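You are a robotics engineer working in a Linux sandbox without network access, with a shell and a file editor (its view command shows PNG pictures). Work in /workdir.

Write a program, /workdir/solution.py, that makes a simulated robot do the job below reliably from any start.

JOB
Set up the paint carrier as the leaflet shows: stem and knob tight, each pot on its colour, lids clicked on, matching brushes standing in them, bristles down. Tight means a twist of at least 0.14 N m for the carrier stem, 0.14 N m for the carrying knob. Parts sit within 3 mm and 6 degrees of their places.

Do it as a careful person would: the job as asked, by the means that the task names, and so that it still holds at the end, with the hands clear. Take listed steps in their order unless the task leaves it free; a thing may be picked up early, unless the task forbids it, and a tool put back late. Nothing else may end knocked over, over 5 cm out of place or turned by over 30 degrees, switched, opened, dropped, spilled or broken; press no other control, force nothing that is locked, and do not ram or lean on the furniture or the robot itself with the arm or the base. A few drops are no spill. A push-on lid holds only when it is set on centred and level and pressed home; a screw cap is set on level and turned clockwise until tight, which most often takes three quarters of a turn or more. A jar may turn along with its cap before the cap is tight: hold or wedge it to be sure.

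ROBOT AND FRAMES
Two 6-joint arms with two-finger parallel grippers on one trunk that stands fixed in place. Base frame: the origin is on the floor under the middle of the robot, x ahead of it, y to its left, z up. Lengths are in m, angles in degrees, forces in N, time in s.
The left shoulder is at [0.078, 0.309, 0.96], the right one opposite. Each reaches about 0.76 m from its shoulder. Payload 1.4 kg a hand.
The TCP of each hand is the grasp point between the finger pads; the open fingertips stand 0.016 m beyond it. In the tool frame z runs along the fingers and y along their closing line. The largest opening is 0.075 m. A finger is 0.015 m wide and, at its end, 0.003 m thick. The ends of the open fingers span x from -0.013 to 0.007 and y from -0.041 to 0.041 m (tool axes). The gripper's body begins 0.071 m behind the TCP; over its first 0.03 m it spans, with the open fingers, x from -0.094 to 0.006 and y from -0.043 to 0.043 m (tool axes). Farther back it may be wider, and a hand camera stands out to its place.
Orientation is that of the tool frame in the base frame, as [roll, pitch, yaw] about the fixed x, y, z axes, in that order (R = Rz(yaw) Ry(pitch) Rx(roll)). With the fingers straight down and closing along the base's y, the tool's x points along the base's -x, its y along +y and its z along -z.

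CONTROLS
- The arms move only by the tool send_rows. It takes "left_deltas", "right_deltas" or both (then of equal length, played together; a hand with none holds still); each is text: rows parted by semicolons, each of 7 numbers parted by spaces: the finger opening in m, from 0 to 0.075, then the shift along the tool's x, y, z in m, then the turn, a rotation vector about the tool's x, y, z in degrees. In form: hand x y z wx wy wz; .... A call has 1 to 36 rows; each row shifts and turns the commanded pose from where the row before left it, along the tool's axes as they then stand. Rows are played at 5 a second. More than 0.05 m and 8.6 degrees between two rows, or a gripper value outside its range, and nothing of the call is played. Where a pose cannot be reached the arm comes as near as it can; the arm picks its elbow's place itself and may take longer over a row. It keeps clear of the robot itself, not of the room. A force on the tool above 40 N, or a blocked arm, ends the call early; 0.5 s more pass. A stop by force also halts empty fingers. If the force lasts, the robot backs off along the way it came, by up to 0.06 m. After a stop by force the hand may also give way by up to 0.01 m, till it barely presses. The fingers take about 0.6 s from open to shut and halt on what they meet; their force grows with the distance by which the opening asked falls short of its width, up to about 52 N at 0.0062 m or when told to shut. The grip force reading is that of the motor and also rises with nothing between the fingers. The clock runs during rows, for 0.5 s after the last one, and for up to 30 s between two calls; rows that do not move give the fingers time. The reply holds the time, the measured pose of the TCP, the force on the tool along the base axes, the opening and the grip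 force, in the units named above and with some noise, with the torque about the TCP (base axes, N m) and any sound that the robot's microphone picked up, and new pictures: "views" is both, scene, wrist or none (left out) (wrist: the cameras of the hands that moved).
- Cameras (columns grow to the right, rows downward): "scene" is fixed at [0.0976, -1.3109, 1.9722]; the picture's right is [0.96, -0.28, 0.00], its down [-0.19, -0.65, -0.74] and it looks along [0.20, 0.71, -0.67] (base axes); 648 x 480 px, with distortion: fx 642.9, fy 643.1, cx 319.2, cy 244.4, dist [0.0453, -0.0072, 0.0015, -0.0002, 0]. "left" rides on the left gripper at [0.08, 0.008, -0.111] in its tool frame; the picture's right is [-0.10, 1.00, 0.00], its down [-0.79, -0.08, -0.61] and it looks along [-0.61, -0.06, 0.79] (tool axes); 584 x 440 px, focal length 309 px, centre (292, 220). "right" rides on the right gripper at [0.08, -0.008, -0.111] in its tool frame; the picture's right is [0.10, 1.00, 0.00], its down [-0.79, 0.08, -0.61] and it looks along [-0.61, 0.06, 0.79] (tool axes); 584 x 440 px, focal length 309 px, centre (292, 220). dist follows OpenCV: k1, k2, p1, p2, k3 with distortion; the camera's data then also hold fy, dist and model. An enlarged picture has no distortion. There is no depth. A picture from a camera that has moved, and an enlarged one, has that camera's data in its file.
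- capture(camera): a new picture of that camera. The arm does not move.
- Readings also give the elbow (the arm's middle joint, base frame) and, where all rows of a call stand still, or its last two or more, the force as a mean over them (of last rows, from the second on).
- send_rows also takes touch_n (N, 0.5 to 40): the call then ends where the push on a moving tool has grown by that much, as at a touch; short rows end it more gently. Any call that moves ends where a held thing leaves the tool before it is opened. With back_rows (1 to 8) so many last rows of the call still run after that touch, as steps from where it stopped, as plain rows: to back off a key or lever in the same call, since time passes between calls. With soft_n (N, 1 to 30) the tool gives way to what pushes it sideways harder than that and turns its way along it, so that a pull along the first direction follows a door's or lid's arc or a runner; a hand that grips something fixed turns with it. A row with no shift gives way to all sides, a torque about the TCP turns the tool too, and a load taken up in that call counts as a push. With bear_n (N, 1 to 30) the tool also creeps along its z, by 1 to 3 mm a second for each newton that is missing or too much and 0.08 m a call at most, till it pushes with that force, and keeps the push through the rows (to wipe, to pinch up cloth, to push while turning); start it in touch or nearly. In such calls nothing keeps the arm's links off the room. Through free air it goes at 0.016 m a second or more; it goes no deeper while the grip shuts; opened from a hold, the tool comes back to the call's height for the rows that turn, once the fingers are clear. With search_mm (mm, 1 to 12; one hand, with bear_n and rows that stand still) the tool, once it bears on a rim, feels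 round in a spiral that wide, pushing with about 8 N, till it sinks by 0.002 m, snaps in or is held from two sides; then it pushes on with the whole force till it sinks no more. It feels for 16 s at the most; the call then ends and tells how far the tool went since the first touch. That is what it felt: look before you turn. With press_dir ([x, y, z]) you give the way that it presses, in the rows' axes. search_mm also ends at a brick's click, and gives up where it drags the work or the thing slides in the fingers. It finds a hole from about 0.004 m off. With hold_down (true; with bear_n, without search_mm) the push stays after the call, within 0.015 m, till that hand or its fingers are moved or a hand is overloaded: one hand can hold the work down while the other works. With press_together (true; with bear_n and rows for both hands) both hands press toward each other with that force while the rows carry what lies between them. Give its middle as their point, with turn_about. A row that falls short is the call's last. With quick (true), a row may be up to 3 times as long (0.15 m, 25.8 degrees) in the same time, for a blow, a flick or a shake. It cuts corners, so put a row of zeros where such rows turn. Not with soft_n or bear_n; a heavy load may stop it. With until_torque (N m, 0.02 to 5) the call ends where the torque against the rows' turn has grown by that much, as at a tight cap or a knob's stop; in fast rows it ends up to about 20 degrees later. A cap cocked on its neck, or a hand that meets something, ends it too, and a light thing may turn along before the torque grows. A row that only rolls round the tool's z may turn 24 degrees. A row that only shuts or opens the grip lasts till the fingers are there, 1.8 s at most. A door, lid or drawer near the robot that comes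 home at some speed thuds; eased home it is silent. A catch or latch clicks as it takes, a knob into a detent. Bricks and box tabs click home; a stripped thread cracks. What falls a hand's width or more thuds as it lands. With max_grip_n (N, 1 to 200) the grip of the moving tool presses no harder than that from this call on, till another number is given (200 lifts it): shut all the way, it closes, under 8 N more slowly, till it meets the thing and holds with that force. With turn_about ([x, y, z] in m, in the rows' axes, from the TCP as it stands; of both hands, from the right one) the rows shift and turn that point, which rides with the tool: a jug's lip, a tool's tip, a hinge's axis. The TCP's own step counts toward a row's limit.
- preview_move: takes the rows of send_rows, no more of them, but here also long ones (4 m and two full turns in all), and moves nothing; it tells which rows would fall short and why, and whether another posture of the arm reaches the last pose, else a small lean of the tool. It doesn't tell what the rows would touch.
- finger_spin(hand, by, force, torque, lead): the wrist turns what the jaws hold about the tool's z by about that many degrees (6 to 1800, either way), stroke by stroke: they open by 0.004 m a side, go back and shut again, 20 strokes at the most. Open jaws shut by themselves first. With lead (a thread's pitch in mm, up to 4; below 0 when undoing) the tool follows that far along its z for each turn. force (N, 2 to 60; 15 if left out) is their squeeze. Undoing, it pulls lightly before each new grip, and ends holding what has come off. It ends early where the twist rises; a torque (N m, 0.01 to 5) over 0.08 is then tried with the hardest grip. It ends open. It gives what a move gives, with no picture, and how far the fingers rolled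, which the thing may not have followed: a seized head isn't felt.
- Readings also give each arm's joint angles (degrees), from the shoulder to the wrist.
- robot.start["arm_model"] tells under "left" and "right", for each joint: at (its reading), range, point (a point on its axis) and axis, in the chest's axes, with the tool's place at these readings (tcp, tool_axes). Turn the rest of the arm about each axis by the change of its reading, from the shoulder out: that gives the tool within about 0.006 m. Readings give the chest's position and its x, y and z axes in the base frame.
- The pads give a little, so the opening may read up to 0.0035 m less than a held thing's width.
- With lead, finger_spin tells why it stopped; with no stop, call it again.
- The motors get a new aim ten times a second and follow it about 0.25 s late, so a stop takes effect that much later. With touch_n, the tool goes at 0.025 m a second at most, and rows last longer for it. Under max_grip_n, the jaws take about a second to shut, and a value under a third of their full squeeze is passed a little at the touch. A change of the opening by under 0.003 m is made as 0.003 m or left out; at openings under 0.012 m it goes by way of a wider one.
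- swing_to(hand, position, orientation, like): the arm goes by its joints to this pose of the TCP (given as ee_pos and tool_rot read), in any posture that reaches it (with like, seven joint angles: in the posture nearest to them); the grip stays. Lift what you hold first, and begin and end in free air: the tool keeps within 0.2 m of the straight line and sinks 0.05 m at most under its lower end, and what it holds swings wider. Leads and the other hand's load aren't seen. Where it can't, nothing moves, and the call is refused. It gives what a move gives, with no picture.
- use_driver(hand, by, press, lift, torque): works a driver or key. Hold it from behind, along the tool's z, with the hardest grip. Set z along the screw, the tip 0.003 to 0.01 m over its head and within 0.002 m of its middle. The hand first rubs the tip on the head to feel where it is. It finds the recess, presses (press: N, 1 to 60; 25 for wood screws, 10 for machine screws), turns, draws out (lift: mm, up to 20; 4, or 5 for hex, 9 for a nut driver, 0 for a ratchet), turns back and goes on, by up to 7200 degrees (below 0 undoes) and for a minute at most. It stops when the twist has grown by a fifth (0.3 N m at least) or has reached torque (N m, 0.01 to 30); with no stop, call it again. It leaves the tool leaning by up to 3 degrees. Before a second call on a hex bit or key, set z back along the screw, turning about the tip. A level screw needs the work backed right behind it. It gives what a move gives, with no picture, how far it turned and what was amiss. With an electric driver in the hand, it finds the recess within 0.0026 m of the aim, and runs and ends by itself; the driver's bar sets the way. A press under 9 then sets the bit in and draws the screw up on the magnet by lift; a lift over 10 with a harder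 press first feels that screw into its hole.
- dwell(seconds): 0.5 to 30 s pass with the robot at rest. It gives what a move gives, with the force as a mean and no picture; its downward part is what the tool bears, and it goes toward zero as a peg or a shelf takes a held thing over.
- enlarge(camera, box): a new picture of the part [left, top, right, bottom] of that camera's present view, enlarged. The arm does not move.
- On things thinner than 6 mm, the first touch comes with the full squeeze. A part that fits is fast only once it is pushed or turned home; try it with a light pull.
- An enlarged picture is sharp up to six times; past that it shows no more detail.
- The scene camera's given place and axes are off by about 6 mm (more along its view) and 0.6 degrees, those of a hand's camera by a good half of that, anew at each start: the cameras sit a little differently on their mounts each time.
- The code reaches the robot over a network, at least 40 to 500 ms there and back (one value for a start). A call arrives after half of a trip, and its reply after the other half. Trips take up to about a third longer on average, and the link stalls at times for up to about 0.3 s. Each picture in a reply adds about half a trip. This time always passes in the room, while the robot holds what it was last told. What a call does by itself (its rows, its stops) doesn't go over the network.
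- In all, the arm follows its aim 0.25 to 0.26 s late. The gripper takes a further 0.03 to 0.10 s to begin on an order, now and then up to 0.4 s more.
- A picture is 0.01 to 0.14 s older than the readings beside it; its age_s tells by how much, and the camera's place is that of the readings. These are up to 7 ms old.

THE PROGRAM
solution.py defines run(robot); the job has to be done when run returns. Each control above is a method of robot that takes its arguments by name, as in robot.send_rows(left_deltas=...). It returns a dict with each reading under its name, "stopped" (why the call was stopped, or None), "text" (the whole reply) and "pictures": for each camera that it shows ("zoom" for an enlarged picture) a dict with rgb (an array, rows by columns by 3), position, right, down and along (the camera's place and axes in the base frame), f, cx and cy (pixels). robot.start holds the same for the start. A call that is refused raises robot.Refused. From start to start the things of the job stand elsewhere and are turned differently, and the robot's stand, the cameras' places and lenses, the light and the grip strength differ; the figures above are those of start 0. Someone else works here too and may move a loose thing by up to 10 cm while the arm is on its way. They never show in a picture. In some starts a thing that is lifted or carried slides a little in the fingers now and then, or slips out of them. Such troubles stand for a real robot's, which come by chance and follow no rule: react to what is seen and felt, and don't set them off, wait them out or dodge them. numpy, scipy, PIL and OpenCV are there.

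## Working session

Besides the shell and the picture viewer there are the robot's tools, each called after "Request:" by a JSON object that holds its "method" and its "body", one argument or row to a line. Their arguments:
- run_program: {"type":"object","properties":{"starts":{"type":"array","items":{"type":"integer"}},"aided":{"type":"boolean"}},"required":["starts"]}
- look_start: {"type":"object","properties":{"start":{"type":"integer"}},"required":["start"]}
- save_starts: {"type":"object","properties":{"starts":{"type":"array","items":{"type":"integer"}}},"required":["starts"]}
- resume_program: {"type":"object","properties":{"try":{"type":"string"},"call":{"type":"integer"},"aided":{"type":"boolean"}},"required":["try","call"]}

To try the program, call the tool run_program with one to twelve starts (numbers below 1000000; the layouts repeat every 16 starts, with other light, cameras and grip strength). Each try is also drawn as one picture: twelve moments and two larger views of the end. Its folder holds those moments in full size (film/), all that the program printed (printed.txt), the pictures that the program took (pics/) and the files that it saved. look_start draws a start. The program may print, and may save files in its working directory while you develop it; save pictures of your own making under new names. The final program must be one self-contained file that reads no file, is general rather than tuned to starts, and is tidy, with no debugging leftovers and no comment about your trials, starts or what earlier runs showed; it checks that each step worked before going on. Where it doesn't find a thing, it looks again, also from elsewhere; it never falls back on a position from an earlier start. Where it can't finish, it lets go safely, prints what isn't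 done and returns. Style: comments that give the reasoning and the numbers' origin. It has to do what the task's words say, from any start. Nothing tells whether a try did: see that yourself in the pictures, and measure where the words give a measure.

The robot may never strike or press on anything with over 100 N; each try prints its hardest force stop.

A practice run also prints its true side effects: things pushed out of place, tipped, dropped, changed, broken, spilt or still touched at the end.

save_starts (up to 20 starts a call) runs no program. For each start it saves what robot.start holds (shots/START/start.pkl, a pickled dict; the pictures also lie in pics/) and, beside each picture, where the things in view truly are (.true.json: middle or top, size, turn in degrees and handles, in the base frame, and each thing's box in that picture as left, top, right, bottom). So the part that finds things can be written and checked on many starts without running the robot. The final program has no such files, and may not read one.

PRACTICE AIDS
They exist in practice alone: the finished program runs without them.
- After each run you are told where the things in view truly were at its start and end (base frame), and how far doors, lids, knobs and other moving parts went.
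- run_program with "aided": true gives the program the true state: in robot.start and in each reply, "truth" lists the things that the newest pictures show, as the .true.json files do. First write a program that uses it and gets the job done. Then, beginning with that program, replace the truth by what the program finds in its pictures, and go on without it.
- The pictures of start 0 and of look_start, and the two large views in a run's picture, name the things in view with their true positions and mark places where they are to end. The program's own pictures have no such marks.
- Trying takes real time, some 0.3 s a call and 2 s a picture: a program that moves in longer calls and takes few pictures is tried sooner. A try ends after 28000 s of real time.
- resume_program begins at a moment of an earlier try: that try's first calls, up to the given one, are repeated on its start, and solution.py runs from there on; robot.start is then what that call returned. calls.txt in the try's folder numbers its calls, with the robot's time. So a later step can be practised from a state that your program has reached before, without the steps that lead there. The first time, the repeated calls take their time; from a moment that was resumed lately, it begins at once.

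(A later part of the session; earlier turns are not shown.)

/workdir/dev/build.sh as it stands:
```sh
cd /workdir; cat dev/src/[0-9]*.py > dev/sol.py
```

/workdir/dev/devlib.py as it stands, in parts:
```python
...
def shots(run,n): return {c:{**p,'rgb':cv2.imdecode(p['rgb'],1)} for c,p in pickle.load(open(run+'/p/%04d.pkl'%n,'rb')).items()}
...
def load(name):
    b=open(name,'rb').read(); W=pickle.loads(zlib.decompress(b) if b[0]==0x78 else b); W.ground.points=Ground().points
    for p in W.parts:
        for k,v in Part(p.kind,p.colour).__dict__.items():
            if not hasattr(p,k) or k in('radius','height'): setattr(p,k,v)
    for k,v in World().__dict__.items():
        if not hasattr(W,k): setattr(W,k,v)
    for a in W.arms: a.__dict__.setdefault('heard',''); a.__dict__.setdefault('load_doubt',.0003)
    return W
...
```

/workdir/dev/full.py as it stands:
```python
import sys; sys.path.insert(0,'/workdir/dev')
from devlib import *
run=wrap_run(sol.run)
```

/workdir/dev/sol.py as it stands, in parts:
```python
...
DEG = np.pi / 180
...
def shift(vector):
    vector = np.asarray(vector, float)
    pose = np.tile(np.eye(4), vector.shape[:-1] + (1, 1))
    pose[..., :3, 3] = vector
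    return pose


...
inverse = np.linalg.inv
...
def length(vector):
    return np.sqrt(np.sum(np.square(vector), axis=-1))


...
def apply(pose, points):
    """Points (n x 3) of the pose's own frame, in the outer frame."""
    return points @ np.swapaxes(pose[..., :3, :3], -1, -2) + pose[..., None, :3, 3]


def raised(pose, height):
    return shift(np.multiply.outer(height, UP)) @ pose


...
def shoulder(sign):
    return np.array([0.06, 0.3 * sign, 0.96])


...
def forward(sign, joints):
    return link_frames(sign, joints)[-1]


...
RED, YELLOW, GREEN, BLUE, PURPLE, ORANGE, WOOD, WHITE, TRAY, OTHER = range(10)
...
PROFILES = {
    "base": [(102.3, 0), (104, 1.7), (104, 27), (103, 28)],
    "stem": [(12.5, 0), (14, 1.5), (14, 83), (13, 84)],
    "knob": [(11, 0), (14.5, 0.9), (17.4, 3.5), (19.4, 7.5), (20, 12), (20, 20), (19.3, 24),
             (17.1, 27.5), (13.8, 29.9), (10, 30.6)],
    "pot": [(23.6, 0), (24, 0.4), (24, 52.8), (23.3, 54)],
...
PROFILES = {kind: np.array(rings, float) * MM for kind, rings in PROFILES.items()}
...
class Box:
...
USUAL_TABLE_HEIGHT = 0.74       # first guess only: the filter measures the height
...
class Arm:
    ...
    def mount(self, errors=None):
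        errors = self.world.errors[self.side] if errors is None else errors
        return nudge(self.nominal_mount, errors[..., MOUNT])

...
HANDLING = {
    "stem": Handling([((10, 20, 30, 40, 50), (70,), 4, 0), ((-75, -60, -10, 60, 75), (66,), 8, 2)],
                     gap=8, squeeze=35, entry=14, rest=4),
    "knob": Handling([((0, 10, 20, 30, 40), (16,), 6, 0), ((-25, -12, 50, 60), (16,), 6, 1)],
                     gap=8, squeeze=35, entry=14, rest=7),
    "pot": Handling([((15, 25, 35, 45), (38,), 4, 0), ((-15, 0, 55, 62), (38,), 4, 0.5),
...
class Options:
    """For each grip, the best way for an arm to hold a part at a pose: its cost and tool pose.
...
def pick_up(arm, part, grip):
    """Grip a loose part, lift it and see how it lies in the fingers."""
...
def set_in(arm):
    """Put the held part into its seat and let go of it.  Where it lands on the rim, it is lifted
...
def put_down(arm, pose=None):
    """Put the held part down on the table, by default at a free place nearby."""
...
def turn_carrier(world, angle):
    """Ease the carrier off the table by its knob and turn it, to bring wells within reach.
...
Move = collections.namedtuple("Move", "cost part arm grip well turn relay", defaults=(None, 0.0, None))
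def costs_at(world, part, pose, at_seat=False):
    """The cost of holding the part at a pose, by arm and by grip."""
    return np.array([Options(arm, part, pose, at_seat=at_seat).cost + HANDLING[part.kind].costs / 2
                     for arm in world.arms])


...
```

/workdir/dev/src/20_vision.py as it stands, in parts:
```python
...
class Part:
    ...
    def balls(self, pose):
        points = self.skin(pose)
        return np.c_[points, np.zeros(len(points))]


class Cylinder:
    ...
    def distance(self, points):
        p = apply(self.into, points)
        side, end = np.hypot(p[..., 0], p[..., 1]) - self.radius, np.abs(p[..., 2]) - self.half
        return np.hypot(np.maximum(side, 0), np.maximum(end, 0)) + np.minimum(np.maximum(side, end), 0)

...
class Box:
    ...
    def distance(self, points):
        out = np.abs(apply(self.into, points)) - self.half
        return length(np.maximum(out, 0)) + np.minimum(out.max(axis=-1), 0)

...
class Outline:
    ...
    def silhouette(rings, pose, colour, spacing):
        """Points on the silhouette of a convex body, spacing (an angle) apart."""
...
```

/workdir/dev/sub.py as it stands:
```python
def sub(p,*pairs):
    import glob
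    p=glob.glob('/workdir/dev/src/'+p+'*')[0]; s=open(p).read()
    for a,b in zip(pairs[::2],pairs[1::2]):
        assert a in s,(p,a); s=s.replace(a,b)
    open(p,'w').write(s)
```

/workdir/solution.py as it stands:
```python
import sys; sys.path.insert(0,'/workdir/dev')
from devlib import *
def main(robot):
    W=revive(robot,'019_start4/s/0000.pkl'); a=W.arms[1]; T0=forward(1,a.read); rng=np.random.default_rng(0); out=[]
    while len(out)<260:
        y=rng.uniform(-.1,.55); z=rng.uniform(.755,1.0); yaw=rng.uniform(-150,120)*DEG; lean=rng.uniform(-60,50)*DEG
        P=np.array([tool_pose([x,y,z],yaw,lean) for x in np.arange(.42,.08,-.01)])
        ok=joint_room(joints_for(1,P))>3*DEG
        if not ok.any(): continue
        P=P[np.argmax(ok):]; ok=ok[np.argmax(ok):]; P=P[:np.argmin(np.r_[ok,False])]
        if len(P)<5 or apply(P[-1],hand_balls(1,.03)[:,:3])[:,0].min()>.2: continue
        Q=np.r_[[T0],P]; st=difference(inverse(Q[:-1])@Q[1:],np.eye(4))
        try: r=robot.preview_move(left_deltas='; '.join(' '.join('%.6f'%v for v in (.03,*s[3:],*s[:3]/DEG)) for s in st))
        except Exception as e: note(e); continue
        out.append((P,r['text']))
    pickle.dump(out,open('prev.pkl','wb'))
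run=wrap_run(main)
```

```bash
cd /workdir; cat dev/sub.py; cat dev/offw.py; cat dev/n.sh; cat dev/relook.py; ls runs | tail -20; du -sh runs; df -h . | tail -1
```

```text
def sub(p,*pairs):
    import glob
    p=glob.glob('/workdir/dev/src/'+p+'*')[0]; s=open(p).read()
    for a,b in zip(pairs[::2],pairs[1::2]):
        assert a in s,(p,a); s=s.replace(a,b)
    open(p,'w').write(s)
import sys,json,glob; sys.path.insert(0,'/workdir/dev')
from devlib import *
class R0: pass
def truth_world(s):
    r=R0(); r.start=pickle.load(open(f'/workdir/shots/{s}/start.pkl','rb'))
    W=World(); W.arms=[Arm(r,x,W) for x in ('right','left')]
    T=json.load(open(glob.glob(f'/workdir/shots/{s}/pics/*scene*.true.json')[0]))['things']; lids=list(W.lids)
    for t in T:
        c=np.array(t['centre'])-[0,0,.74]; n=t['name']; y=t['yaw']*DEG
        col=[k for k,v in PAINT_NAMES.items() if n.startswith(v)]
        if 'base' in n: p=W.base; P=shift(c*[1,1,0])@turn('z',y-np.pi/2)
        elif 'pot' in n: p=W.pots[col[0]]; P=shift(c-.027*UP)
        elif 'lid' in n: p=lids.pop(); P=shift(c-.008*UP)
        elif 'brush' in n: p=W.brushes[col[0]]; P=shift(c)@turn('z',y)@turn('x',np.pi/2)@shift(-.068*UP)
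        else: continue
        p.pose=P; p.state='loose'
    W.ground.heights[:]=.003
    for p in (W.stem,W.knob): p.state='fitted'; p.pose=p.seat()
    for b in W.brushes:
        if b.pose is None: continue
        along = shift(place_of(b.pose) * [1, 1, 0]) @ turn("z", heading(b.pose[:3, 2]))
        W.fixtures += [Box(along @ shift([station, 0, 0]), REST_SIZE) for station in REST_STATIONS]
    return W
if __name__=='__main__':
  f=lambda c:'%4.1f'%c if c<99 else '  - '
  for s in range(16):
    W=truth_world(s); print('== ',s,place_of(W.base.pose)[:2].round(3),[str(p) for p in W.parts if p.pose is None] or '')
    order=sorted(PAINTS,key=lambda w:-place_of(W.base.pose@W.pots[w].seat())[0])
    for kind,parts in (('pot',W.pots),('lid',W.lids),('brush',W.brushes)):
        line=''
        for w in order:
            p=parts[w]
            if p.pose is None: continue
            o=[(Options(a,p,p.pose).cost,Options(a,p,W.base.pose@p.seat(w),None,HANDLING[kind].entry+.02).cost) for a in W.arms]
            line+=' | %s (%s;%s%s)'%(f(min((a+b).min() for a,b in o)),f(min(a.min() for a,b in o)),f(o[0][1].min()),f(o[1][1].min()))
            p.state='fitted'; p.pose=p.seat(w); p.well=w
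        print('%5s'%kind,line)
# n.sh RUN [pattern-to-drop]
grep -v " look \|load 0...$\|${2:-zzzz}" /workdir/runs/$(echo $1 | sed 's/:/_start/')/notes.txt | tr -s ' ' | sed 's/^\[\([0-9]*\) [0-9]*s\]/\1/; s/\[ /[/g; s/ \]/]/g; s/\(\.[0-9][0-9][0-9]\)[0-9]*/\1/g' | cut -c1-150
# usage: relook.py RUN n1 n2 ... : repeats the looks at these call numbers and draws them
import sys; sys.path.insert(0,'/workdir/dev')
from devlib import *
class Fake:
    def __init__(s,p): s.p=p
    def capture(s,camera): return {'pictures':s.p}
def setup(run,n):
    W=load(run+'/w/%04d.pkl'%n); p=shots(run,n); a=[a for a in W.arms if a.side in p][0]
    a.robot=Fake(p); pics=a.pictures()
    if os.path.exists(run+'/p/%04d.pkl'%(n+1)) and 'zoom' in (z:=shots(run,n+1)): pics.append(Picture(z['zoom'],white_level(p[a.side]['rgb']),inverse(a.mount()),a.opening))
    a.latest=pics
    return W,a,pics
def find(run): return run if '/' in run else glob.glob('/workdir/runs/%s'%(run.replace(':','_start')+('' if ':' in run else '_*')))[0]
if __name__=='__main__':
    ims=[]
    for arg in sys.argv[1:]:
        if ':' in arg or '/' in arg: run=find(arg); continue
        n=int(arg.rstrip('zblr')); W,a,pics=setup(run,n)
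        seen=W.observe(a,pics); print(n,[str(p) for p in seen],'miss',[str(p) for p in W.parts if p.misses])
        if 'r' in arg: W.parts=[]
        for pic in (pics if 'b' in arg else pics[-1:] if 'z' in arg else pics[:1]):
            im=draw(W,a,pic)
            if 'l' in arg: im=np.uint8([(0,0,220),(0,200,230),(0,150,0),(220,0,0),(160,0,120),(0,120,255),(100,150,190),(255,255,255),(230,190,150),(40,40,40)])[pic.label]
            c=np.zeros((440,584,3),np.uint8); k=min(440/im.shape[0],584/im.shape[1],1); im=cv2.resize(im,None,fx=k,fy=k); c[:im.shape[0],:im.shape[1]]=im; cv2.putText(c,arg,(5,18),0,.6,(0,0,255),2); ims.append(c)
    while len(ims)%3 and len(ims)>3: ims.append(ims[0]*0)
    cv2.imwrite('/workdir/dev/m.png',np.vstack([np.hstack(ims[i:i+3]) for i in range(0,len(ims),3)]))
007_start15
007_start6
008_start6
009_start6
010_start6
011_start6
012_start6
013_start6
014_start6
015_start6
016_start6
017_start6
018_start6
019_start0
019_start4
020_start4
021_start4
022_start4
023_start4
024_start4
2.2G	runs
/dev/vda        252G  3.7G   78G   5% /
```

```bash
cd /workdir; cat > /tmp/e.py <<'EOF'
import sys; sys.path.insert(0,'/workdir/dev')
from sub import sub
sub('20',
'''    "brush": [(5.3, 33.5), (5.4, 100), (4.8, 132), (3.4, 135), (0.5, 136)],
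    "bristles": [(3, 0), (4.5, 4), (5, 10), (4.8, 16)],
''','''    "brush": [(3, 0), (4.5, 4), (5, 10), (5.3, 33.5), (5.4, 100), (4.8, 132), (3.4, 135), (0.5, 136)],
''',
'''STUD = (0.004, 0.014)
''','''STUD = (0.004, 0.014)
FERRULE = (0.016, 0.035)
''',
'''def white_level(rgb):
    """The table's colour in a whole hand-camera picture.
''','''def colour_cast(rgb):
    """The table's colour in a whole hand-camera picture, scaled to a green of 1.
''',
'''    return np.median(small[neutral], axis=0) if neutral.mean() > 0.03 else 2.8 * body * [1.02, 1, 0.95]
''','''    white = np.median(small[neutral], axis=0) if neutral.mean() > 0.03 else body * [1.02, 1, 0.95]
    return white / white[1]
''',
'''        yield self.silhouette(PROFILES[part.kind], pose, part.colour, spacing)
        if part.kind == "base":''','''        points, outward, colour = self.silhouette(PROFILES[part.kind], pose, part.colour, spacing)
        if part.kind == "brush":
            # The bristles have the colour of wood; the shiny ferrule has none of its own.
            section = np.searchsorted(FERRULE, apply(inverse(pose), points)[:, 2])
            colour[section == 0] = WOOD
            points, outward, colour = points[section != 1], outward[section != 1], colour[section != 1]
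        yield points, outward, colour
        if part.kind == "base":''',
'''        elif part.kind == "brush":
            yield self.silhouette(PROFILES["bristles"], pose, WOOD, spacing)
''','',
'''        self.fallen = False     # once it has dropped, it may lie anyhow
''','''        self.fallen = False     # once it has dropped, it may lie anyhow
        self.tried = collections.Counter()      # how often each (arm, grip) was chosen for it
''')
sub('40',
'''        self.slack = np.zeros(6) ''','''        self.casts = []
        self.slack = np.zeros(6) ''',
'''        settings = white_level(shots[0]["rgb"]), inverse(self.mount()), self.opening
''','''        # A camera keeps its cast, and its first pictures, of the base, show much bare table.
        if len(self.casts) < 12:
            self.casts.append(colour_cast(shots[0]["rgb"]))
        white = np.median(self.casts, axis=0) * np.percentile(shots[0]["rgb"][..., 1], 75)
        settings = white, inverse(self.mount()), self.opening
''')
sub('30','(60, 0.15) if part','(50, 0.05) if part')
EOF
python3 /tmp/e.py; sh dev/build.sh
cat > /tmp/c.py <<'EOF'
import sys; sys.path.insert(0,'/workdir/dev')
from devlib import *
for run in ('019_start0','019_start4','007_start15','007_start6','022_start4'):
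  for side in ('left','right'):
    C=[];B=[]
    for f in sorted(glob.glob('runs/'+run+'/p/*.pkl')):
        try: p=shots('runs/'+run,int(f[-8:-4]))
        except Exception as e: continue
        if side in p: C.append(colour_cast(p[side]['rgb'])); B.append(np.percentile(p[side]['rgb'][...,1],75))
    if C: print(run,side,len(C),np.median(C[:12],axis=0).round(3),np.median(C,axis=0).round(3),np.std(C[:12],axis=0).round(3),np.percentile(B,[0,10,50,90,100]))
EOF
python3 /tmp/c.py
```

```text
019_start0 left 32 [1.02 1.   0.97] [1.02 1.   0.97] [0.01 0.   0.01] [164.  170.2 179.  188.7 203. ]
019_start0 right 66 [1.02 1.   0.96] [1.02 1.   0.95] [0.01 0.   0.01] [155.  167.  179.  194.5 209. ]
019_start4 left 162 [1.   1.   0.97] [0.99 1.   0.97] [0.   0.   0.01] [117.  139.1 163.5 183.  195. ]
019_start4 right 187 [1.01 1.   0.93] [1.01 1.   0.93] [0.01 0.   0.01] [131.  151.  167.  182.4 203. ]
022_start4 left 24 [0.99 1.   0.96] [0.99 1.   0.98] [0.06 0.   0.06] [150.  151.6 173.  186.4 202. ]
022_start4 right 50 [1.01 1.   0.93] [1.01 1.   0.92] [0.05 0.   0.05] [156.  161.  171.5 184.2 192. ]
```

```bash
cd /workdir; cat > /tmp/e.py <<'EOF'
import sys; sys.path.insert(0,'/workdir/dev')
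from sub import sub
sub('30',
'''        to_beat = match.support + 0.1 if match else 0.0
''','''        to_beat = max(match.support + 0.1, 0.8) if match and match.support > 0.6 else 0.65
''',
'''        self.fixtures = [Box(shift([0.0, 0.0, 0.105]), [0.32, 0.92, 0.07])]
''','''        self.fixtures = [Box(raised(BAR_POSE, -USUAL_TABLE_HEIGHT), BAR_SIZE)]
''')
sub('10','''WIDE_OPEN = 0.075
''','''WIDE_OPEN = 0.075
BAR_POSE, BAR_SIZE = shift([0.0, 0.0, 0.845]), (0.32, 0.92, 0.07)
''')
sub('50',
'''        # The robot stops a hand that comes near its own shoulder or the mast between the arms.
        gaps += [length((hand - shoulder(arm.sign))[..., :2]) - balls[:, 3] - 0.06, hand[..., 0] - 0.06]
''','''        # By its readings, the robot stops a hand this near to its shoulder, its bar or the mast.
        as_read = apply(forward(arm.sign, joints), balls[:, :3])
        gaps += [length((as_read - shoulder(arm.sign))[..., :2]) - balls[:, 3] - 0.075,
                 Box(BAR_POSE, BAR_SIZE).distance(as_read) - balls[:, 3] - 0.013, as_read[..., 0] - 0.06]
''')
sub('90',
'''    return np.array([Options(arm, part, pose, at_seat=at_seat).cost + HANDLING[part.kind].costs / 2
                     for arm in world.arms])
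''','''    return np.array([Options(arm, part, pose, at_seat=at_seat).cost + HANDLING[part.kind].costs / 2
                     for arm in world.arms])


def staleness(world, part):
    """Each try makes that grip and its like dearer, so a failed move is not simply repeated."""
    leans = HANDLING[part.kind].leans
    costs = np.zeros((len(world.arms), len(leans)))
    for arm, grip in part.tried:
        costs[world.arms.index(arm)] += 1 + 2 * np.exp(-np.square((leans - leans[grip]) / (15 * DEG)))
    return costs
''',
'''    return Move(costs.min(), part, world.arms[arm], HANDLING[part.kind].grips[grip], **details)''',
'''    return Move(costs.min(), part, world.arms[arm], grip, **details)''',
'''costs_at(world, part, part.pose) for part in parts])''','''costs_at(world, part, part.pose) + staleness(world, part) for part in parts])''',
'''"lean", round(np.arctan2(move.grip[0, 2], -move.grip[2, 2]) / DEG),''','''"lean", round(HANDLING[move.part.kind].leans[move.grip] / DEG),''',
'''        turn_carrier(world, move.turn)
    elif move.relay is not None:
        pick_up(move.arm, move.part, move.grip)
        put_down(move.arm, move.relay)
    else:
        move.part.well = move.well
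        pick_up(move.arm, move.part, move.grip)
        set_in(move.arm)
''','''        return turn_carrier(world, move.turn)
    move.part.tried.append((move.arm, move.grip))
    pick_up(move.arm, move.part, HANDLING[move.part.kind].grips[move.grip])
    if move.relay is None:
        move.part.well = move.well
        set_in(move.arm)
    else:
        put_down(move.arm, move.relay)
''')
sub('20','''        self.tried = collections.Counter()      # how often each (arm, grip) was chosen for it
''','''        self.tried = []         # the arms and grips that have been chosen for it
''')
sub('70','lean, height, depth, self.costs = np','self.leans, height, depth, self.costs = np','0.0, lean) @ shift(-np.outer(depth','0.0, self.leans) @ shift(-np.outer(depth')
sub('40',''' or "search_mm" in options:''',':',''' and "search_mm" not in options:''',':')
EOF
python3 /tmp/e.py; sh dev/build.sh
sed -i "s/a.__dict__.setdefault('heard','');/a.__dict__.setdefault('heard',''); a.__dict__.setdefault('casts',[np.array([1.005,1,.95])]*12);/" dev/devlib.py
sed -i "s/white_level(p\[a.side\]\['rgb'\])/np.median(a.casts,axis=0)*np.percentile(p[a.side]['rgb'][...,1],75)/" dev/relook.py
sed -i "s/None,HANDLING\[kind\].entry+.02)/None,True)/" dev/offw.py
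python3 dev/offw.py
```

```text
==  0 [ 0.45 -0.05] 
  pot  |   -  ( 0.0; 1.9  - ) |  5.1 ( 0.0; 2.1 4.2) |  6.2 ( 0.0; 1.7 6.2) |  2.4 ( 0.0; 1.8 2.1) |  1.8 ( 0.0; 2.0 1.8)
  lid  |  4.6 ( 0.0; 1.4  - ) |  4.3 ( 0.0; 6.7 4.3) |  1.8 ( 0.0; 1.6 6.2) |  1.5 ( 0.0; 1.5 1.4) |  1.5 ( 0.0; 1.5 1.6)
brush  |  2.8 ( 1.2; 0.0 0.0) |  5.6 ( 1.2; 0.1 0.0) |  2.5 ( 1.2; 0.0 0.0) |  2.6 ( 1.2; 0.0 0.0) |  2.6 ( 1.2; 0.0 0.0)
==  1 [ 0.41 -0.11] 
  pot  |  5.6 ( 0.0; 1.4  - ) |  4.8 ( 0.0; 1.5 4.3) |  6.3 ( 0.0; 1.7 6.2) |  2.1 ( 0.0; 1.4 2.1) |  1.9 ( 0.0; 2.0 1.9)
  lid  |  7.0 ( 0.0; 1.4  - ) |  1.5 ( 0.0; 1.5 4.3) |  2.5 ( 0.0; 1.6 6.9) |  1.8 ( 0.0; 1.8 1.4) |  1.5 ( 0.0; 1.5 1.6)
brush  |  2.7 ( 1.3; 0.0 0.0) |  5.3 ( 1.2; 0.1 0.0) |  2.4 ( 1.2; 0.0 0.0) |  2.5 ( 1.2; 0.0 0.0) |  2.9 ( 1.2; 0.0 0.0)
==  2 [ 0.47 -0.07] 
  pot  |   -  ( 0.0; 1.8  - ) |  4.8 ( 0.0; 4.1 4.8) |  3.5 ( 0.0; 1.8 6.9) |  3.2 ( 0.0; 2.0 2.1) |  2.3 ( 0.0; 2.1 2.1)
  lid  |  3.5 ( 0.0; 1.5  - ) |  4.5 ( 0.0; 6.8 4.3) |  1.6 ( 0.0; 1.610.4) |  1.4 ( 0.0; 1.5 1.4) |  1.4 ( 0.0; 1.4 1.7)
brush  |  2.7 ( 1.2; 0.0 0.0) |  5.5 ( 1.2; 0.1 0.0) |  2.6 ( 1.2; 0.0 0.0) |  2.8 ( 1.3; 0.0 0.0) |  2.5 ( 1.2; 0.0 0.0)
==  3 [ 0.48 -0.  ] 
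  pot  |  6.5 ( 0.0;  -  6.3) |   -  ( 0.0; 3.2  - ) |  2.6 ( 0.0; 4.5 1.8) |  3.5 ( 0.0; 2.0 3.5) |  2.5 ( 0.0; 1.8 2.0)
  lid  |  5.9 ( 0.0;  -  5.9) |  4.4 ( 0.0; 4.2  - ) |  1.6 ( 0.0; 5.9 1.5) |  1.5 ( 0.0; 1.5 4.3) |  1.6 ( 0.0; 1.6 1.5)
brush  |  7.1 ( 1.2; 0.1 0.0) |  3.1 ( 1.2; 0.0 0.1) |  2.9 ( 1.2; 0.0 0.0) |  2.7 ( 1.2; 0.0 0.0) |  2.8 ( 1.2; 0.0 0.0)
==  4 [ 0.38 -0.04] 
  pot  |  1.8 ( 0.0; 1.6 1.8) |  2.1 ( 0.0; 1.5 2.1) |  1.8 ( 0.0; 1.4 1.8) |  2.0 ( 0.0; 2.1 2.0) |  2.0 ( 0.0; 1.6 2.0)
  lid  |  3.2 ( 0.0; 1.4 1.4) |  4.2 ( 0.0; 1.6 7.6) |  1.6 ( 0.0; 1.4 1.5) |  1.8 ( 0.0; 1.4 1.5) |  1.8 ( 0.0; 1.7 1.5)
brush  |  5.4 ( 1.2; 0.0 0.0) |  2.6 ( 1.2; 0.0 0.1) |  3.8 ( 1.2; 0.0 0.0) |  2.4 ( 1.2; 0.0 0.0) |  7.9 ( 1.2; 0.0 0.0)
==  5 [0.47 0.01] 
  pot  |   -  ( 0.0; 4.5  - ) |  2.0 ( 0.0;  -  2.0) |  4.2 ( 0.0; 1.7 4.2) |  4.3 ( 0.0; 2.2 2.3) |  4.2 ( 0.0; 2.1 1.7)
  lid  |  6.9 ( 0.0; 4.8  - ) |  1.5 ( 0.0;  -  1.5) |  1.6 ( 0.0; 1.6 4.5) |  1.4 ( 0.0; 3.0 1.4) |  1.4 ( 0.0; 1.4 1.6)
brush  |  3.0 ( 1.2; 0.0 0.0) |  6.1 ( 1.2; 0.0 0.0) |  2.6 ( 1.2; 0.0 0.0) |  2.9 ( 1.2; 0.0 0.0) |  2.7 ( 1.2; 0.0 0.0)
==  6 [ 0.39 -0.11] 
  pot  |  6.2 ( 0.0; 1.4  - ) |  6.3 ( 0.0; 1.5 3.1) |  4.1 ( 0.0; 1.7 6.3) |  2.4 ( 0.0; 1.4 2.2) |  1.8 ( 0.0; 1.9 1.7)
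  lid  |  3.8 ( 0.0; 1.4  - ) |  4.0 ( 0.0; 1.5 4.0) |  1.5 ( 0.0; 1.5 6.3) |  1.4 ( 0.0; 1.4 1.4) |  1.5 ( 0.0; 1.5 1.6)
brush  |  2.5 ( 1.2; 0.0 0.0) |  5.5 ( 1.3; 0.1 0.0) |  2.3 ( 1.2; 0.0 0.0) |  2.6 ( 1.2; 0.0 0.0) |  3.6 ( 1.3; 0.0 0.0)
==  7 [ 0.52 -0.1 ] 
  pot  |   -  ( 0.0;  -   - ) |   -  ( 0.0; 2.3  - ) |  4.2 ( 0.0; 4.2 4.2) |  4.6 ( 0.0; 2.3 4.6) |  2.3 ( 0.0; 1.6 2.3)
  lid  |   -  ( 0.0;  -   - ) |  1.5 ( 0.0; 1.5  - ) |  3.8 ( 0.0; 4.1 3.8) |  4.3 ( 0.0; 1.4 4.3) |  1.6 ( 0.0; 1.6 1.6)
brush  |  6.7 ( 1.2; 0.0 0.2) |  2.7 ( 1.2; 0.0 0.5) |  2.9 ( 1.2; 0.0 0.0) |  2.8 ( 1.2; 0.0 0.0) |  2.8 ( 1.2; 0.0 0.0)
==  8 [ 0.27 -0.01] 
  pot  |  1.4 ( 0.0; 1.4 1.4) |  2.2 ( 0.0; 1.4 1.6) |  1.5 ( 0.0; 1.7 1.5) |   -  ( 0.0;  -   - ) |   -  ( 0.0;  -   - )
  lid  |  1.9 ( 0.0; 1.4 1.4) |  5.3 ( 0.0; 1.5 1.7) |  3.4 ( 0.0; 1.7 1.4) | 12.8 ( 0.0;  - 12.8) |   -  ( 0.1;12.6  - )
brush  |  2.6 ( 1.2; 0.0 0.0) |  4.6 ( 1.2; 0.2 0.0) |  2.4 ( 1.2; 0.1 0.5) | 10.6 ( 1.2; 0.1 0.2) |  3.0 ( 1.2; 0.3 0.1)
==  9 [0.47 0.01] 
  pot  |   -  ( 0.0; 5.9  - ) |  1.9 ( 0.0;  -  1.9) |  4.5 ( 0.0; 1.8 4.1) |  2.4 ( 0.0; 2.7 2.1) |  2.3 ( 0.0; 2.0 1.8)
  lid  |  6.8 ( 0.0; 5.6  - ) |  2.9 ( 0.0;  -  2.9) |  1.6 ( 0.0; 1.6 4.8) |  1.4 ( 0.0; 3.8 1.4) |  1.4 ( 0.0; 1.4 1.6)
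brush  |  2.9 ( 1.2; 0.0 0.1) | 13.5 ( 1.2; 0.1 0.0) |  2.8 ( 1.2; 0.0 0.0) |  2.8 ( 1.2; 0.0 0.0) |  2.8 ( 1.2; 0.0 0.0)
==  10 [ 0.49 -0.06] 
  pot  |  6.3 ( 0.0;12.8 6.2) |   -  ( 0.0; 2.0  - ) |  2.6 ( 0.0; 2.3 2.2) |  4.8 ( 0.0; 1.9 4.8) |  2.1 ( 0.0; 1.8 2.1)
  lid  | 11.0 ( 0.0; 8.110.3) |  4.3 ( 0.0; 1.5  - ) |  3.6 ( 0.0; 3.6 1.7) |  2.4 ( 0.0; 1.4 4.9) |  1.6 ( 0.0; 1.6 1.4)
brush  |  5.5 ( 1.2; 0.1 0.0) |  2.7 ( 1.2; 0.0 0.1) |  2.8 ( 1.2; 0.0 0.0) |  2.7 ( 1.2; 0.0 0.0) |  2.7 ( 1.2; 0.0 0.0)
==  11 [ 0.5  -0.01] 
  pot  | 10.2 ( 0.0;  - 10.2) |   -  ( 0.0; 4.2  - ) |  2.4 ( 0.0; 6.2 1.9) |  4.6 ( 0.0; 2.1 4.3) |  2.4 ( 0.0; 1.8 2.1)
  lid  |  7.4 ( 0.0;  -  6.7) |  4.3 ( 0.0; 3.8  - ) |  1.6 ( 0.0; 6.3 1.6) |  1.4 ( 0.0; 1.4 3.9) |  1.6 ( 0.0; 1.6 1.4)
brush  |  8.0 ( 1.2; 0.0 0.0) |  2.9 ( 1.2; 0.0 0.0) |  3.2 ( 1.2; 0.0 0.0) |  2.6 ( 1.2; 0.0 0.0) |  2.7 ( 1.2; 0.0 0.0)
==  12 [ 0.51 -0.12] ['purple pot']
  pot  |   -  ( 0.0;  -   - ) |   -  ( 0.0; 1.8  - ) |  4.4 ( 0.0; 4.2 4.4) |  2.3 ( 0.0; 1.6 2.3)
  lid  |  5.7 ( 0.0; 5.7  - ) |  1.5 ( 0.0; 1.5  - ) |  3.8 ( 0.0; 3.8 3.8) |  1.6 ( 0.0; 1.7 1.6) |  2.7 ( 0.0; 0.2 4.4)
brush  |  5.9 ( 1.2; 0.0 0.2) |  2.7 ( 1.2; 0.0 0.5) |  2.9 ( 1.2; 0.0 0.0) |  2.7 ( 1.2; 0.0 0.0) |  2.6 ( 1.3; 0.0 0.0)
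==  13 [ 0.4  -0.04] 
  pot  |  1.9 ( 0.0; 1.8 1.9) |   -  ( 0.0; 1.4  - ) |  2.0 ( 0.0; 1.4 2.0) |  2.1 ( 0.0; 2.0 2.1) |  2.6 ( 0.0; 1.8 1.8)
  lid  |  1.6 ( 0.0; 1.4 1.5) |  2.6 ( 0.0; 1.5 7.7) |  1.6 ( 0.0; 1.4 1.5) |  1.5 ( 0.0; 1.5 1.4) |  1.7 ( 0.0; 1.6 1.5)
brush  |  5.3 ( 1.2; 0.1 0.0) |  2.6 ( 1.2; 0.0 0.1) |  3.6 ( 1.2; 0.0 0.0) |  2.5 ( 1.2; 0.0 0.0) |  5.1 ( 1.2; 0.0 0.0)
==  14 [ 0.37 -0.17] 
  pot  |  3.3 ( 0.0; 1.4  - ) |  3.8 ( 0.0; 1.4 3.8) |  1.6 ( 0.0; 1.6  - ) |  2.3 ( 0.0; 1.5 2.3) |  6.6 ( 0.0; 2.8 6.5)
  lid  |  1.4 ( 0.0; 1.4  - ) |  1.4 ( 0.0; 1.4 2.8) |  1.7 ( 0.0; 1.7  - ) |  1.5 ( 0.0; 1.5 1.4) |  1.4 ( 0.0; 1.4 4.0)
brush  |  2.4 ( 1.2; 0.0 0.0) |  4.1 ( 1.3; 0.0 0.0) |  2.3 ( 1.3; 0.0 0.0) |  3.7 ( 1.3; 0.0 0.0) |  2.6 ( 1.2; 0.3 0.0)
==  15 [ 0.43 -0.15] 
  pot  |   -  ( 0.1; 1.4  - ) |  4.7 ( 0.0; 1.4 4.7) |  2.4 ( 0.0; 1.7 7.0) |  2.4 ( 0.0; 1.5 2.4) |  2.7 ( 0.0; 2.1 2.7)
  lid  |  1.4 ( 0.0; 1.4  - ) |  1.4 ( 0.0; 1.4 4.2) |  1.6 ( 0.0; 1.6  - ) |  1.6 ( 0.0; 1.5 1.6) |  1.4 ( 0.0; 1.4 2.5)
brush  |  2.5 ( 1.2; 0.0 0.5) |  5.3 ( 1.2; 0.0 0.0) |  2.4 ( 1.2; 0.0 0.0) |  2.6 ( 1.3; 0.0 0.0) |  2.4 ( 1.2; 0.0 0.0)
```

```bash
cd /workdir; cp dev/full.py solution.py
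```

```text
(no output)
```

Request:
{"method": "run_program", "body": {
  "starts": [0,4,7,8,13,14],
  "aided": true
}}

```text
start 0: the program ran to its end; ended at 3595 s after 2005 calls; force stops 0; side effects: none; picture: runs/025_start0/film.png
truly, at the start (base frame, m): carrier base middle [0.454, -0.054, 0.761], turned -156.0 degrees; red pot middle [0.629, 0.321, 0.771], turned 7.0 degrees; red stubby brush middle [0.546, -0.308, 0.756], turned -91.0 degrees; yellow pot middle [0.494, 0.157, 0.771], turned -90.0 degrees; yellow stubby brush middle [0.545, -0.404, 0.756], turned -91.0 degrees; green pot middle [0.599, 0.243, 0.771], turned -90.0 degrees; green stubby brush middle [0.547, -0.26, 0.756], turned -91.0 degrees; blue pot middle [0.494, 0.329, 0.771], turned -90.0 degrees; blue stubby brush middle [0.546, -0.356, 0.756], turned -91.0 degrees; purple pot middle [0.599, 0.157, 0.771], turned -90.0 degrees; purple stubby brush middle [0.544, -0.452, 0.756], turned -91.0 degrees; funnel lid middle [0.389, 0.329, 0.752], turned 90.0 degrees; funnel lid middle [0.389, 0.243, 0.752], turned 90.0 degrees; funnel lid middle [0.389, 0.157, 0.752], turned 90.0 degrees; funnel lid middle [0.386, -0.267, 0.752], turned 89.0 degrees; funnel lid middle [0.425, -0.367, 0.752], turned -161.0 degrees
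truly, at the end (base frame, m): carrier base middle [0.448, -0.052, 0.761], turned 78.0 degrees; red pot middle [0.514, -0.066, 0.779], turned 171.0 degrees; red stubby brush middle [0.514, -0.067, 0.824], turned -163.0 degrees; yellow pot middle [0.482, 0.007, 0.779], turned 37.0 degrees; yellow stubby brush middle [0.482, 0.007, 0.824], turned 60.0 degrees; green pot middle [0.403, 0.0, 0.779], turned 104.0 degrees; green stubby brush middle [0.404, 0.0, 0.824], turned 68.0 degrees; blue pot middle [0.386, -0.078, 0.779], turned 146.0 degrees; purple pot middle [0.454, -0.119, 0.779], turned 62.0 degrees; purple stubby brush middle [0.456, -0.119, 0.824], turned -149.0 degrees; funnel lid middle [0.482, 0.007, 0.801], turned 109.0 degrees; funnel lid middle [0.403, 0.0, 0.801], turned 45.0 degrees; funnel lid middle [0.454, -0.119, 0.801], turned 123.0 degrees; funnel lid middle [0.386, -0.078, 0.801], turned 112.0 degrees; funnel lid middle [0.514, -0.066, 0.801], turned -124.0 degrees; carrier stem middle [0.448, -0.052, 0.817], turned -64.0 degrees
Setback: not seen in place: red pot, yellow pot, green pot, blue pot, purple pot
Setback: the red pot is nowhere to be seen
Setback: the red pot is nowhere to be seen
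Setback: the red pot is nowhere to be seen
Setback: the red pot is nowhere to be seen
Setback: the red pot is nowhere to be seen
Setback: the red pot is nowhere to be seen
Setback: the red pot is nowhere to be seen
Setback: the red pot is nowhere to be seen
Setback: the red pot is nowhere to be seen
Setback: the red pot is nowhere to be seen
Setback: the red pot is nowhere to be seen
Not done: red pot, yellow pot, green pot, blue pot, purple pot

start 4: the program ran to its end; ended at 4410 s after 2045 calls; force stops 0; side effects: none; picture: runs/025_start4/film.png
truly, at the start (base frame, m): carrier base middle [0.375, -0.043, 0.761], turned -179.0 degrees; red pot middle [0.448, 0.359, 0.771], turned -89.0 degrees; red stubby brush middle [0.421, -0.309, 0.756], turned -97.0 degrees; yellow pot middle [0.347, 0.185, 0.771], turned -89.0 degrees; yellow stubby brush middle [0.409, -0.404, 0.756], turned -97.0 degrees; green pot middle [0.413, 0.274, 0.771], turned 118.0 degrees; green stubby brush middle [0.426, -0.261, 0.756], turned -97.0 degrees; blue pot middle [0.343, 0.357, 0.771], turned -89.0 degrees; blue stubby brush middle [0.415, -0.356, 0.756], turned -97.0 degrees; purple pot middle [0.421, 0.19, 0.771], turned 161.0 degrees; purple stubby brush middle [0.403, -0.452, 0.756], turned -97.0 degrees; funnel lid middle [0.238, 0.354, 0.752], turned 91.0 degrees; funnel lid middle [0.24, 0.268, 0.752], turned 91.0 degrees; funnel lid middle [0.242, 0.182, 0.752], turned 91.0 degrees; funnel lid middle [0.265, -0.251, 0.752], turned 83.0 degrees; funnel lid middle [0.255, -0.337, 0.752], turned 83.0 degrees
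truly, at the end (base frame, m): carrier base middle [0.374, -0.045, 0.761], turned 99.0 degrees; red pot middle [0.441, -0.035, 0.779], turned -138.0 degrees; red stubby brush middle [0.44, -0.036, 0.824], turned -22.0 degrees; yellow pot middle [0.386, 0.022, 0.779], turned 57.0 degrees; yellow stubby brush middle [0.386, 0.021, 0.824], turned 56.0 degrees; green pot middle [0.314, -0.015, 0.779], turned -113.0 degrees; green stubby brush middle [0.314, -0.015, 0.824], turned 127.0 degrees; blue pot middle [0.326, -0.093, 0.779], turned -169.0 degrees; blue stubby brush middle [0.326, -0.094, 0.824], turned 118.0 degrees; purple pot middle [0.405, -0.106, 0.779], turned 83.0 degrees; purple stubby brush middle [0.405, -0.106, 0.824], turned -162.0 degrees; funnel lid middle [0.441, -0.035, 0.801], turned 114.0 degrees; funnel lid middle [0.386, 0.022, 0.801], turned 55.0 degrees; funnel lid middle [0.405, -0.106, 0.801], turned 60.0 degrees; funnel lid middle [0.314, -0.015, 0.801], turned -9.0 degrees; funnel lid middle [0.326, -0.093, 0.801], turned 53.0 degrees
Setback: no clear way for the left arm
Setback: no clear way for the left arm
Setback: not seen in place: red pot, yellow pot, green pot, blue pot, purple pot
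Setback: the red pot is nowhere to be seen
Setback: the red pot is nowhere to be seen
Setback: the red pot is nowhere to be seen
Setback: the red pot is nowhere to be seen
Setback: the red pot is nowhere to be seen
Setback: the red pot is nowhere to be seen
Setback: the red pot is nowhere to be seen
Setback: the red pot is nowhere to be seen
Setback: the red pot is nowhere to be seen
Setback: the red pot is nowhere to be seen
Setback: the red pot is nowhere to be seen
Not done: red pot, yellow pot, green pot, blue pot, purple pot

start 7: the program ran to its end; ended at 3857 s after 2022 calls; force stops 0; side effects: none; picture: runs/025_start7/film.png
truly, at the start (base frame, m): carrier base middle [0.516, -0.099, 0.761], turned 21.0 degrees; red pot middle [0.587, 0.318, 0.771], turned 61.0 degrees; red stubby brush middle [0.577, -0.362, 0.756], turned -94.0 degrees; yellow pot middle [0.487, 0.124, 0.771], turned -90.0 degrees; yellow stubby brush middle [0.571, -0.457, 0.756], turned -94.0 degrees; green pot middle [0.544, 0.213, 0.771], turned 104.0 degrees; green stubby brush middle [0.581, -0.314, 0.756], turned -94.0 degrees; blue pot middle [0.488, 0.296, 0.771], turned -90.0 degrees; blue stubby brush middle [0.574, -0.409, 0.756], turned -94.0 degrees; purple pot middle [0.703, 0.178, 0.767], turned 111.0 degrees; purple stubby brush middle [0.567, -0.505, 0.756], turned -94.0 degrees; funnel lid middle [0.383, 0.296, 0.752], turned 90.0 degrees; funnel lid middle [0.382, 0.21, 0.752], turned 90.0 degrees; funnel lid middle [0.382, 0.124, 0.752], turned 90.0 degrees; funnel lid middle [0.419, -0.312, 0.752], turned 86.0 degrees; funnel lid middle [0.463, -0.419, 0.752], turned 87.0 degrees
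truly, at the end (base frame, m): carrier base middle [0.506, -0.101, 0.761], turned 55.0 degrees; red stubby brush middle [0.563, -0.14, 0.824], turned 172.0 degrees; yellow pot middle [0.56, -0.06, 0.779], turned 60.0 degrees; yellow stubby brush middle [0.559, -0.061, 0.824], turned 15.0 degrees; green pot middle [0.483, -0.037, 0.779], turned 70.0 degrees; green stubby brush middle [0.483, -0.037, 0.824], turned 4.0 degrees; blue pot middle [0.438, -0.103, 0.779], turned -90.0 degrees; blue stubby brush middle [0.437, -0.103, 0.824], turned 145.0 degrees; purple pot middle [0.487, -0.167, 0.779], turned 146.0 degrees; funnel lid middle [0.487, -0.167, 0.801], turned -173.0 degrees; funnel lid middle [0.562, -0.14, 0.801], turned -127.0 degrees; funnel lid middle [0.438, -0.103, 0.801], turned 33.0 degrees; funnel lid middle [0.56, -0.06, 0.801], turned -56.0 degrees; funnel lid middle [0.483, -0.037, 0.801], turned -123.0 degrees; carrier stem middle [0.506, -0.101, 0.817], turned 96.0 degrees; carrying knob middle [0.506, -0.101, 0.868], turned -132.0 degrees
Setback: not seen in place: red pot, yellow pot, green pot, blue pot, purple pot
Setback: the red pot is nowhere to be seen
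Setback: the red pot is nowhere to be seen
Setback: the red pot is nowhere to be seen
Setback: the red pot is nowhere to be seen
Setback: the red pot is nowhere to be seen
Setback: the red pot is nowhere to be seen
Setback: the red pot is nowhere to be seen
Setback: the red pot is nowhere to be seen
Setback: the red pot is nowhere to be seen
Setback: the red pot is nowhere to be seen
Setback: the red pot is nowhere to be seen
Not done: red pot, yellow pot, green pot, blue pot, purple pot

start 8: the program ran to its end; ended at 3558 s after 1953 calls; force stops 0; side effects: none; picture: runs/025_start8/film.png
truly, at the start (base frame, m): carrier base middle [0.271, -0.015, 0.761], turned 16.0 degrees; red pot middle [0.422, 0.41, 0.771], turned -86.0 degrees; red stubby brush middle [0.401, -0.262, 0.756], turned -90.0 degrees; yellow pot middle [0.329, 0.232, 0.771], turned -86.0 degrees; yellow stubby brush middle [0.401, -0.358, 0.756], turned -90.0 degrees; green pot middle [0.571, 0.264, 0.767], turned -136.0 degrees; green stubby brush middle [0.401, -0.214, 0.756], turned -90.0 degrees; blue pot middle [0.317, 0.403, 0.771], turned -86.0 degrees; blue stubby brush middle [0.401, -0.31, 0.756], turned -90.0 degrees; purple pot middle [0.553, 0.359, 0.767], turned 120.0 degrees; purple stubby brush middle [0.401, -0.406, 0.756], turned -90.0 degrees; funnel lid middle [0.213, 0.396, 0.752], turned 94.0 degrees; funnel lid middle [0.218, 0.311, 0.752], turned 94.0 degrees; funnel lid middle [0.224, 0.225, 0.752], turned 94.0 degrees; funnel lid middle [0.24, -0.224, 0.752], turned 90.0 degrees; funnel lid middle [0.23, -0.305, 0.752], turned 166.0 degrees
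truly, at the end (base frame, m): carrier base middle [0.271, -0.039, 0.761], turned -119.0 degrees; red pot middle [0.211, -0.006, 0.779], turned 76.0 degrees; red stubby brush middle [0.211, -0.006, 0.824], turned 11.0 degrees; yellow pot middle [0.221, -0.086, 0.779], turned 126.0 degrees; yellow stubby brush middle [0.22, -0.086, 0.824], turned 67.0 degrees; green pot middle [0.299, -0.101, 0.779], turned 138.0 degrees; green stubby brush middle [0.299, -0.101, 0.824], turned 151.0 degrees; blue pot middle [0.338, -0.031, 0.779], turned -160.0 degrees; blue stubby brush middle [0.339, -0.031, 0.824], turned -149.0 degrees; purple pot middle [0.283, 0.028, 0.779], turned 167.0 degrees; purple stubby brush middle [0.283, 0.028, 0.824], turned 13.0 degrees; funnel lid middle [0.221, -0.086, 0.801], turned -82.0 degrees; funnel lid middle [0.211, -0.006, 0.801], turned -173.0 degrees; funnel lid middle [0.283, 0.028, 0.801], turned -145.0 degrees; funnel lid middle [0.338, -0.031, 0.801], turned 89.0 degrees; funnel lid middle [0.299, -0.101, 0.801], turned 112.0 degrees
Setback: not seen in place: red pot, yellow pot, green pot, blue pot, purple pot
Setback: the red pot is nowhere to be seen
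Setback: the red pot is nowhere to be seen
Setback: the red pot is nowhere to be seen
Setback: the red pot is nowhere to be seen
Setback: the red pot is nowhere to be seen
Setback: the red pot is nowhere to be seen
Setback: the red pot is nowhere to be seen
Setback: the red pot is nowhere to be seen
Setback: the red pot is nowhere to be seen
Setback: the red pot is nowhere to be seen
Setback: the red pot is nowhere to be seen
Not done: red pot, yellow pot, green pot, blue pot, purple pot

start 13: the program ran to its end; ended at 3444 s after 1905 calls; force stops 0; side effects: none; picture: runs/025_start13/film.png
truly, at the start (base frame, m): carrier base middle [0.398, -0.038, 0.761], turned -94.0 degrees; red pot middle [0.591, 0.38, 0.767], turned 136.0 degrees; red stubby brush middle [0.462, -0.264, 0.756], turned -87.0 degrees; yellow pot middle [0.375, 0.216, 0.771], turned -89.0 degrees; yellow stubby brush middle [0.466, -0.36, 0.756], turned -87.0 degrees; green pot middle [0.488, 0.303, 0.771], turned 46.0 degrees; green stubby brush middle [0.459, -0.216, 0.756], turned -87.0 degrees; blue pot middle [0.371, 0.388, 0.771], turned -89.0 degrees; blue stubby brush middle [0.464, -0.312, 0.756], turned -87.0 degrees; purple pot middle [0.48, 0.218, 0.771], turned -89.0 degrees; purple stubby brush middle [0.469, -0.408, 0.756], turned -87.0 degrees; funnel lid middle [0.266, 0.385, 0.752], turned 91.0 degrees; funnel lid middle [0.268, 0.299, 0.752], turned 91.0 degrees; funnel lid middle [0.27, 0.213, 0.752], turned 91.0 degrees; funnel lid middle [0.299, -0.234, 0.752], turned 93.0 degrees; funnel lid middle [0.272, -0.315, 0.752], turned -150.0 degrees
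truly, at the end (base frame, m): carrier base middle [0.395, -0.042, 0.761], turned 156.0 degrees; red pot middle [0.422, 0.02, 0.779], turned 10.0 degrees; red stubby brush middle [0.422, 0.02, 0.824], turned 57.0 degrees; yellow pot middle [0.344, 0.003, 0.779], turned 37.0 degrees; yellow stubby brush middle [0.345, 0.003, 0.824], turned 58.0 degrees; green pot middle [0.336, -0.077, 0.779], turned -53.0 degrees; green stubby brush middle [0.336, -0.076, 0.824], turned -173.0 degrees; blue pot middle [0.409, -0.108, 0.779], turned 154.0 degrees; blue stubby brush middle [0.409, -0.108, 0.824], turned -163.0 degrees; purple pot middle [0.462, -0.049, 0.779], turned -145.0 degrees; purple stubby brush middle [0.462, -0.048, 0.824], turned -162.0 degrees; funnel lid middle [0.422, 0.02, 0.801], turned 51.0 degrees; funnel lid middle [0.344, 0.003, 0.801], turned 103.0 degrees; funnel lid middle [0.336, -0.077, 0.801], turned 64.0 degrees; funnel lid middle [0.462, -0.049, 0.801], turned 91.0 degrees; funnel lid middle [0.409, -0.108, 0.801], turned 159.0 degrees
Setback: the right arm could not reach a pose
Setback: not seen in place: red pot, yellow pot, green pot, blue pot, purple pot
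Setback: the red pot is nowhere to be seen
Setback: the red pot is nowhere to be seen
Setback: the red pot is nowhere to be seen
Setback: the red pot is nowhere to be seen
Setback: the red pot is nowhere to be seen
Setback: the red pot is nowhere to be seen
Setback: the red pot is nowhere to be seen
Setback: the red pot is nowhere to be seen
Setback: the red pot is nowhere to be seen
Setback: the red pot is nowhere to be seen
Setback: the red pot is nowhere to be seen
Not done: red pot, yellow pot, green pot, blue pot, purple pot

start 14: the program ran to its end; ended at 3638 s after 1999 calls; force stops 0; side effects: none; picture: runs/025_start14/film.png
truly, at the start (base frame, m): carrier base middle [0.367, -0.168, 0.761], turned -77.0 degrees; red pot middle [0.482, 0.241, 0.771], turned 39.0 degrees; red stubby brush middle [0.466, -0.406, 0.756], turned -91.0 degrees; yellow pot middle [0.378, 0.045, 0.771], turned -87.0 degrees; yellow stubby brush middle [0.465, -0.502, 0.756], turned -91.0 degrees; green pot middle [0.478, 0.047, 0.771], turned 45.0 degrees; green stubby brush middle [0.466, -0.358, 0.756], turned -91.0 degrees; blue pot middle [0.368, 0.217, 0.771], turned -87.0 degrees; blue stubby brush middle [0.465, -0.454, 0.756], turned -91.0 degrees; purple pot middle [0.616, 0.191, 0.767], turned -95.0 degrees; purple stubby brush middle [0.464, -0.55, 0.756], turned -91.0 degrees; funnel lid middle [0.263, 0.211, 0.752], turned 93.0 degrees; funnel lid middle [0.268, 0.125, 0.752], turned 93.0 degrees; funnel lid middle [0.273, 0.039, 0.752], turned 93.0 degrees; funnel lid middle [0.305, -0.367, 0.752], turned 89.0 degrees; funnel lid middle [0.277, -0.447, 0.752], turned -1.0 degrees
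truly, at the end (base frame, m): carrier base middle [0.362, -0.168, 0.761], turned -164.0 degrees; red pot middle [0.343, -0.102, 0.779], turned -28.0 degrees; red stubby brush middle [0.343, -0.103, 0.824], turned -14.0 degrees; yellow pot middle [0.294, -0.165, 0.779], turned 81.0 degrees; yellow stubby brush middle [0.294, -0.165, 0.824], turned 148.0 degrees; green pot middle [0.338, -0.231, 0.779], turned -77.0 degrees; green stubby brush middle [0.338, -0.23, 0.824], turned 135.0 degrees; blue pot middle [0.415, -0.209, 0.779], turned 117.0 degrees; blue stubby brush middle [0.415, -0.209, 0.824], turned 147.0 degrees; purple pot middle [0.418, -0.13, 0.779], turned 127.0 degrees; purple stubby brush middle [0.418, -0.13, 0.824], turned -45.0 degrees; funnel lid middle [0.343, -0.102, 0.801], turned 77.0 degrees; funnel lid middle [0.415, -0.209, 0.801], turned 29.0 degrees; funnel lid middle [0.418, -0.13, 0.801], turned 33.0 degrees; funnel lid middle [0.294, -0.165, 0.801], turned 114.0 degrees; funnel lid middle [0.338, -0.231, 0.801], turned -72.0 degrees
Setback: the base is not seen where it was
Setback: the purple brush does not come to rest over its place
Setback: the red brush does not come to rest over its place
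Setback: the blue brush is not seen between the fingers
Setback: not seen in place: red pot, yellow pot, green pot, blue pot, purple pot
Setback: the red pot is nowhere to be seen
Setback: the red pot is nowhere to be seen
Setback: the red pot is nowhere to be seen
Setback: the red pot is nowhere to be seen
Setback: the red pot is nowhere to be seen
Setback: the red pot is nowhere to be seen
Setback: the red pot is nowhere to be seen
Setback: the red pot is nowhere to be seen
Setback: the red pot is nowhere to be seen
Setback: the red pot is nowhere to be seen
Setback: the red pot is nowhere to be seen
Not done: red pot, yellow pot, green pot, blue pot, purple pot
```

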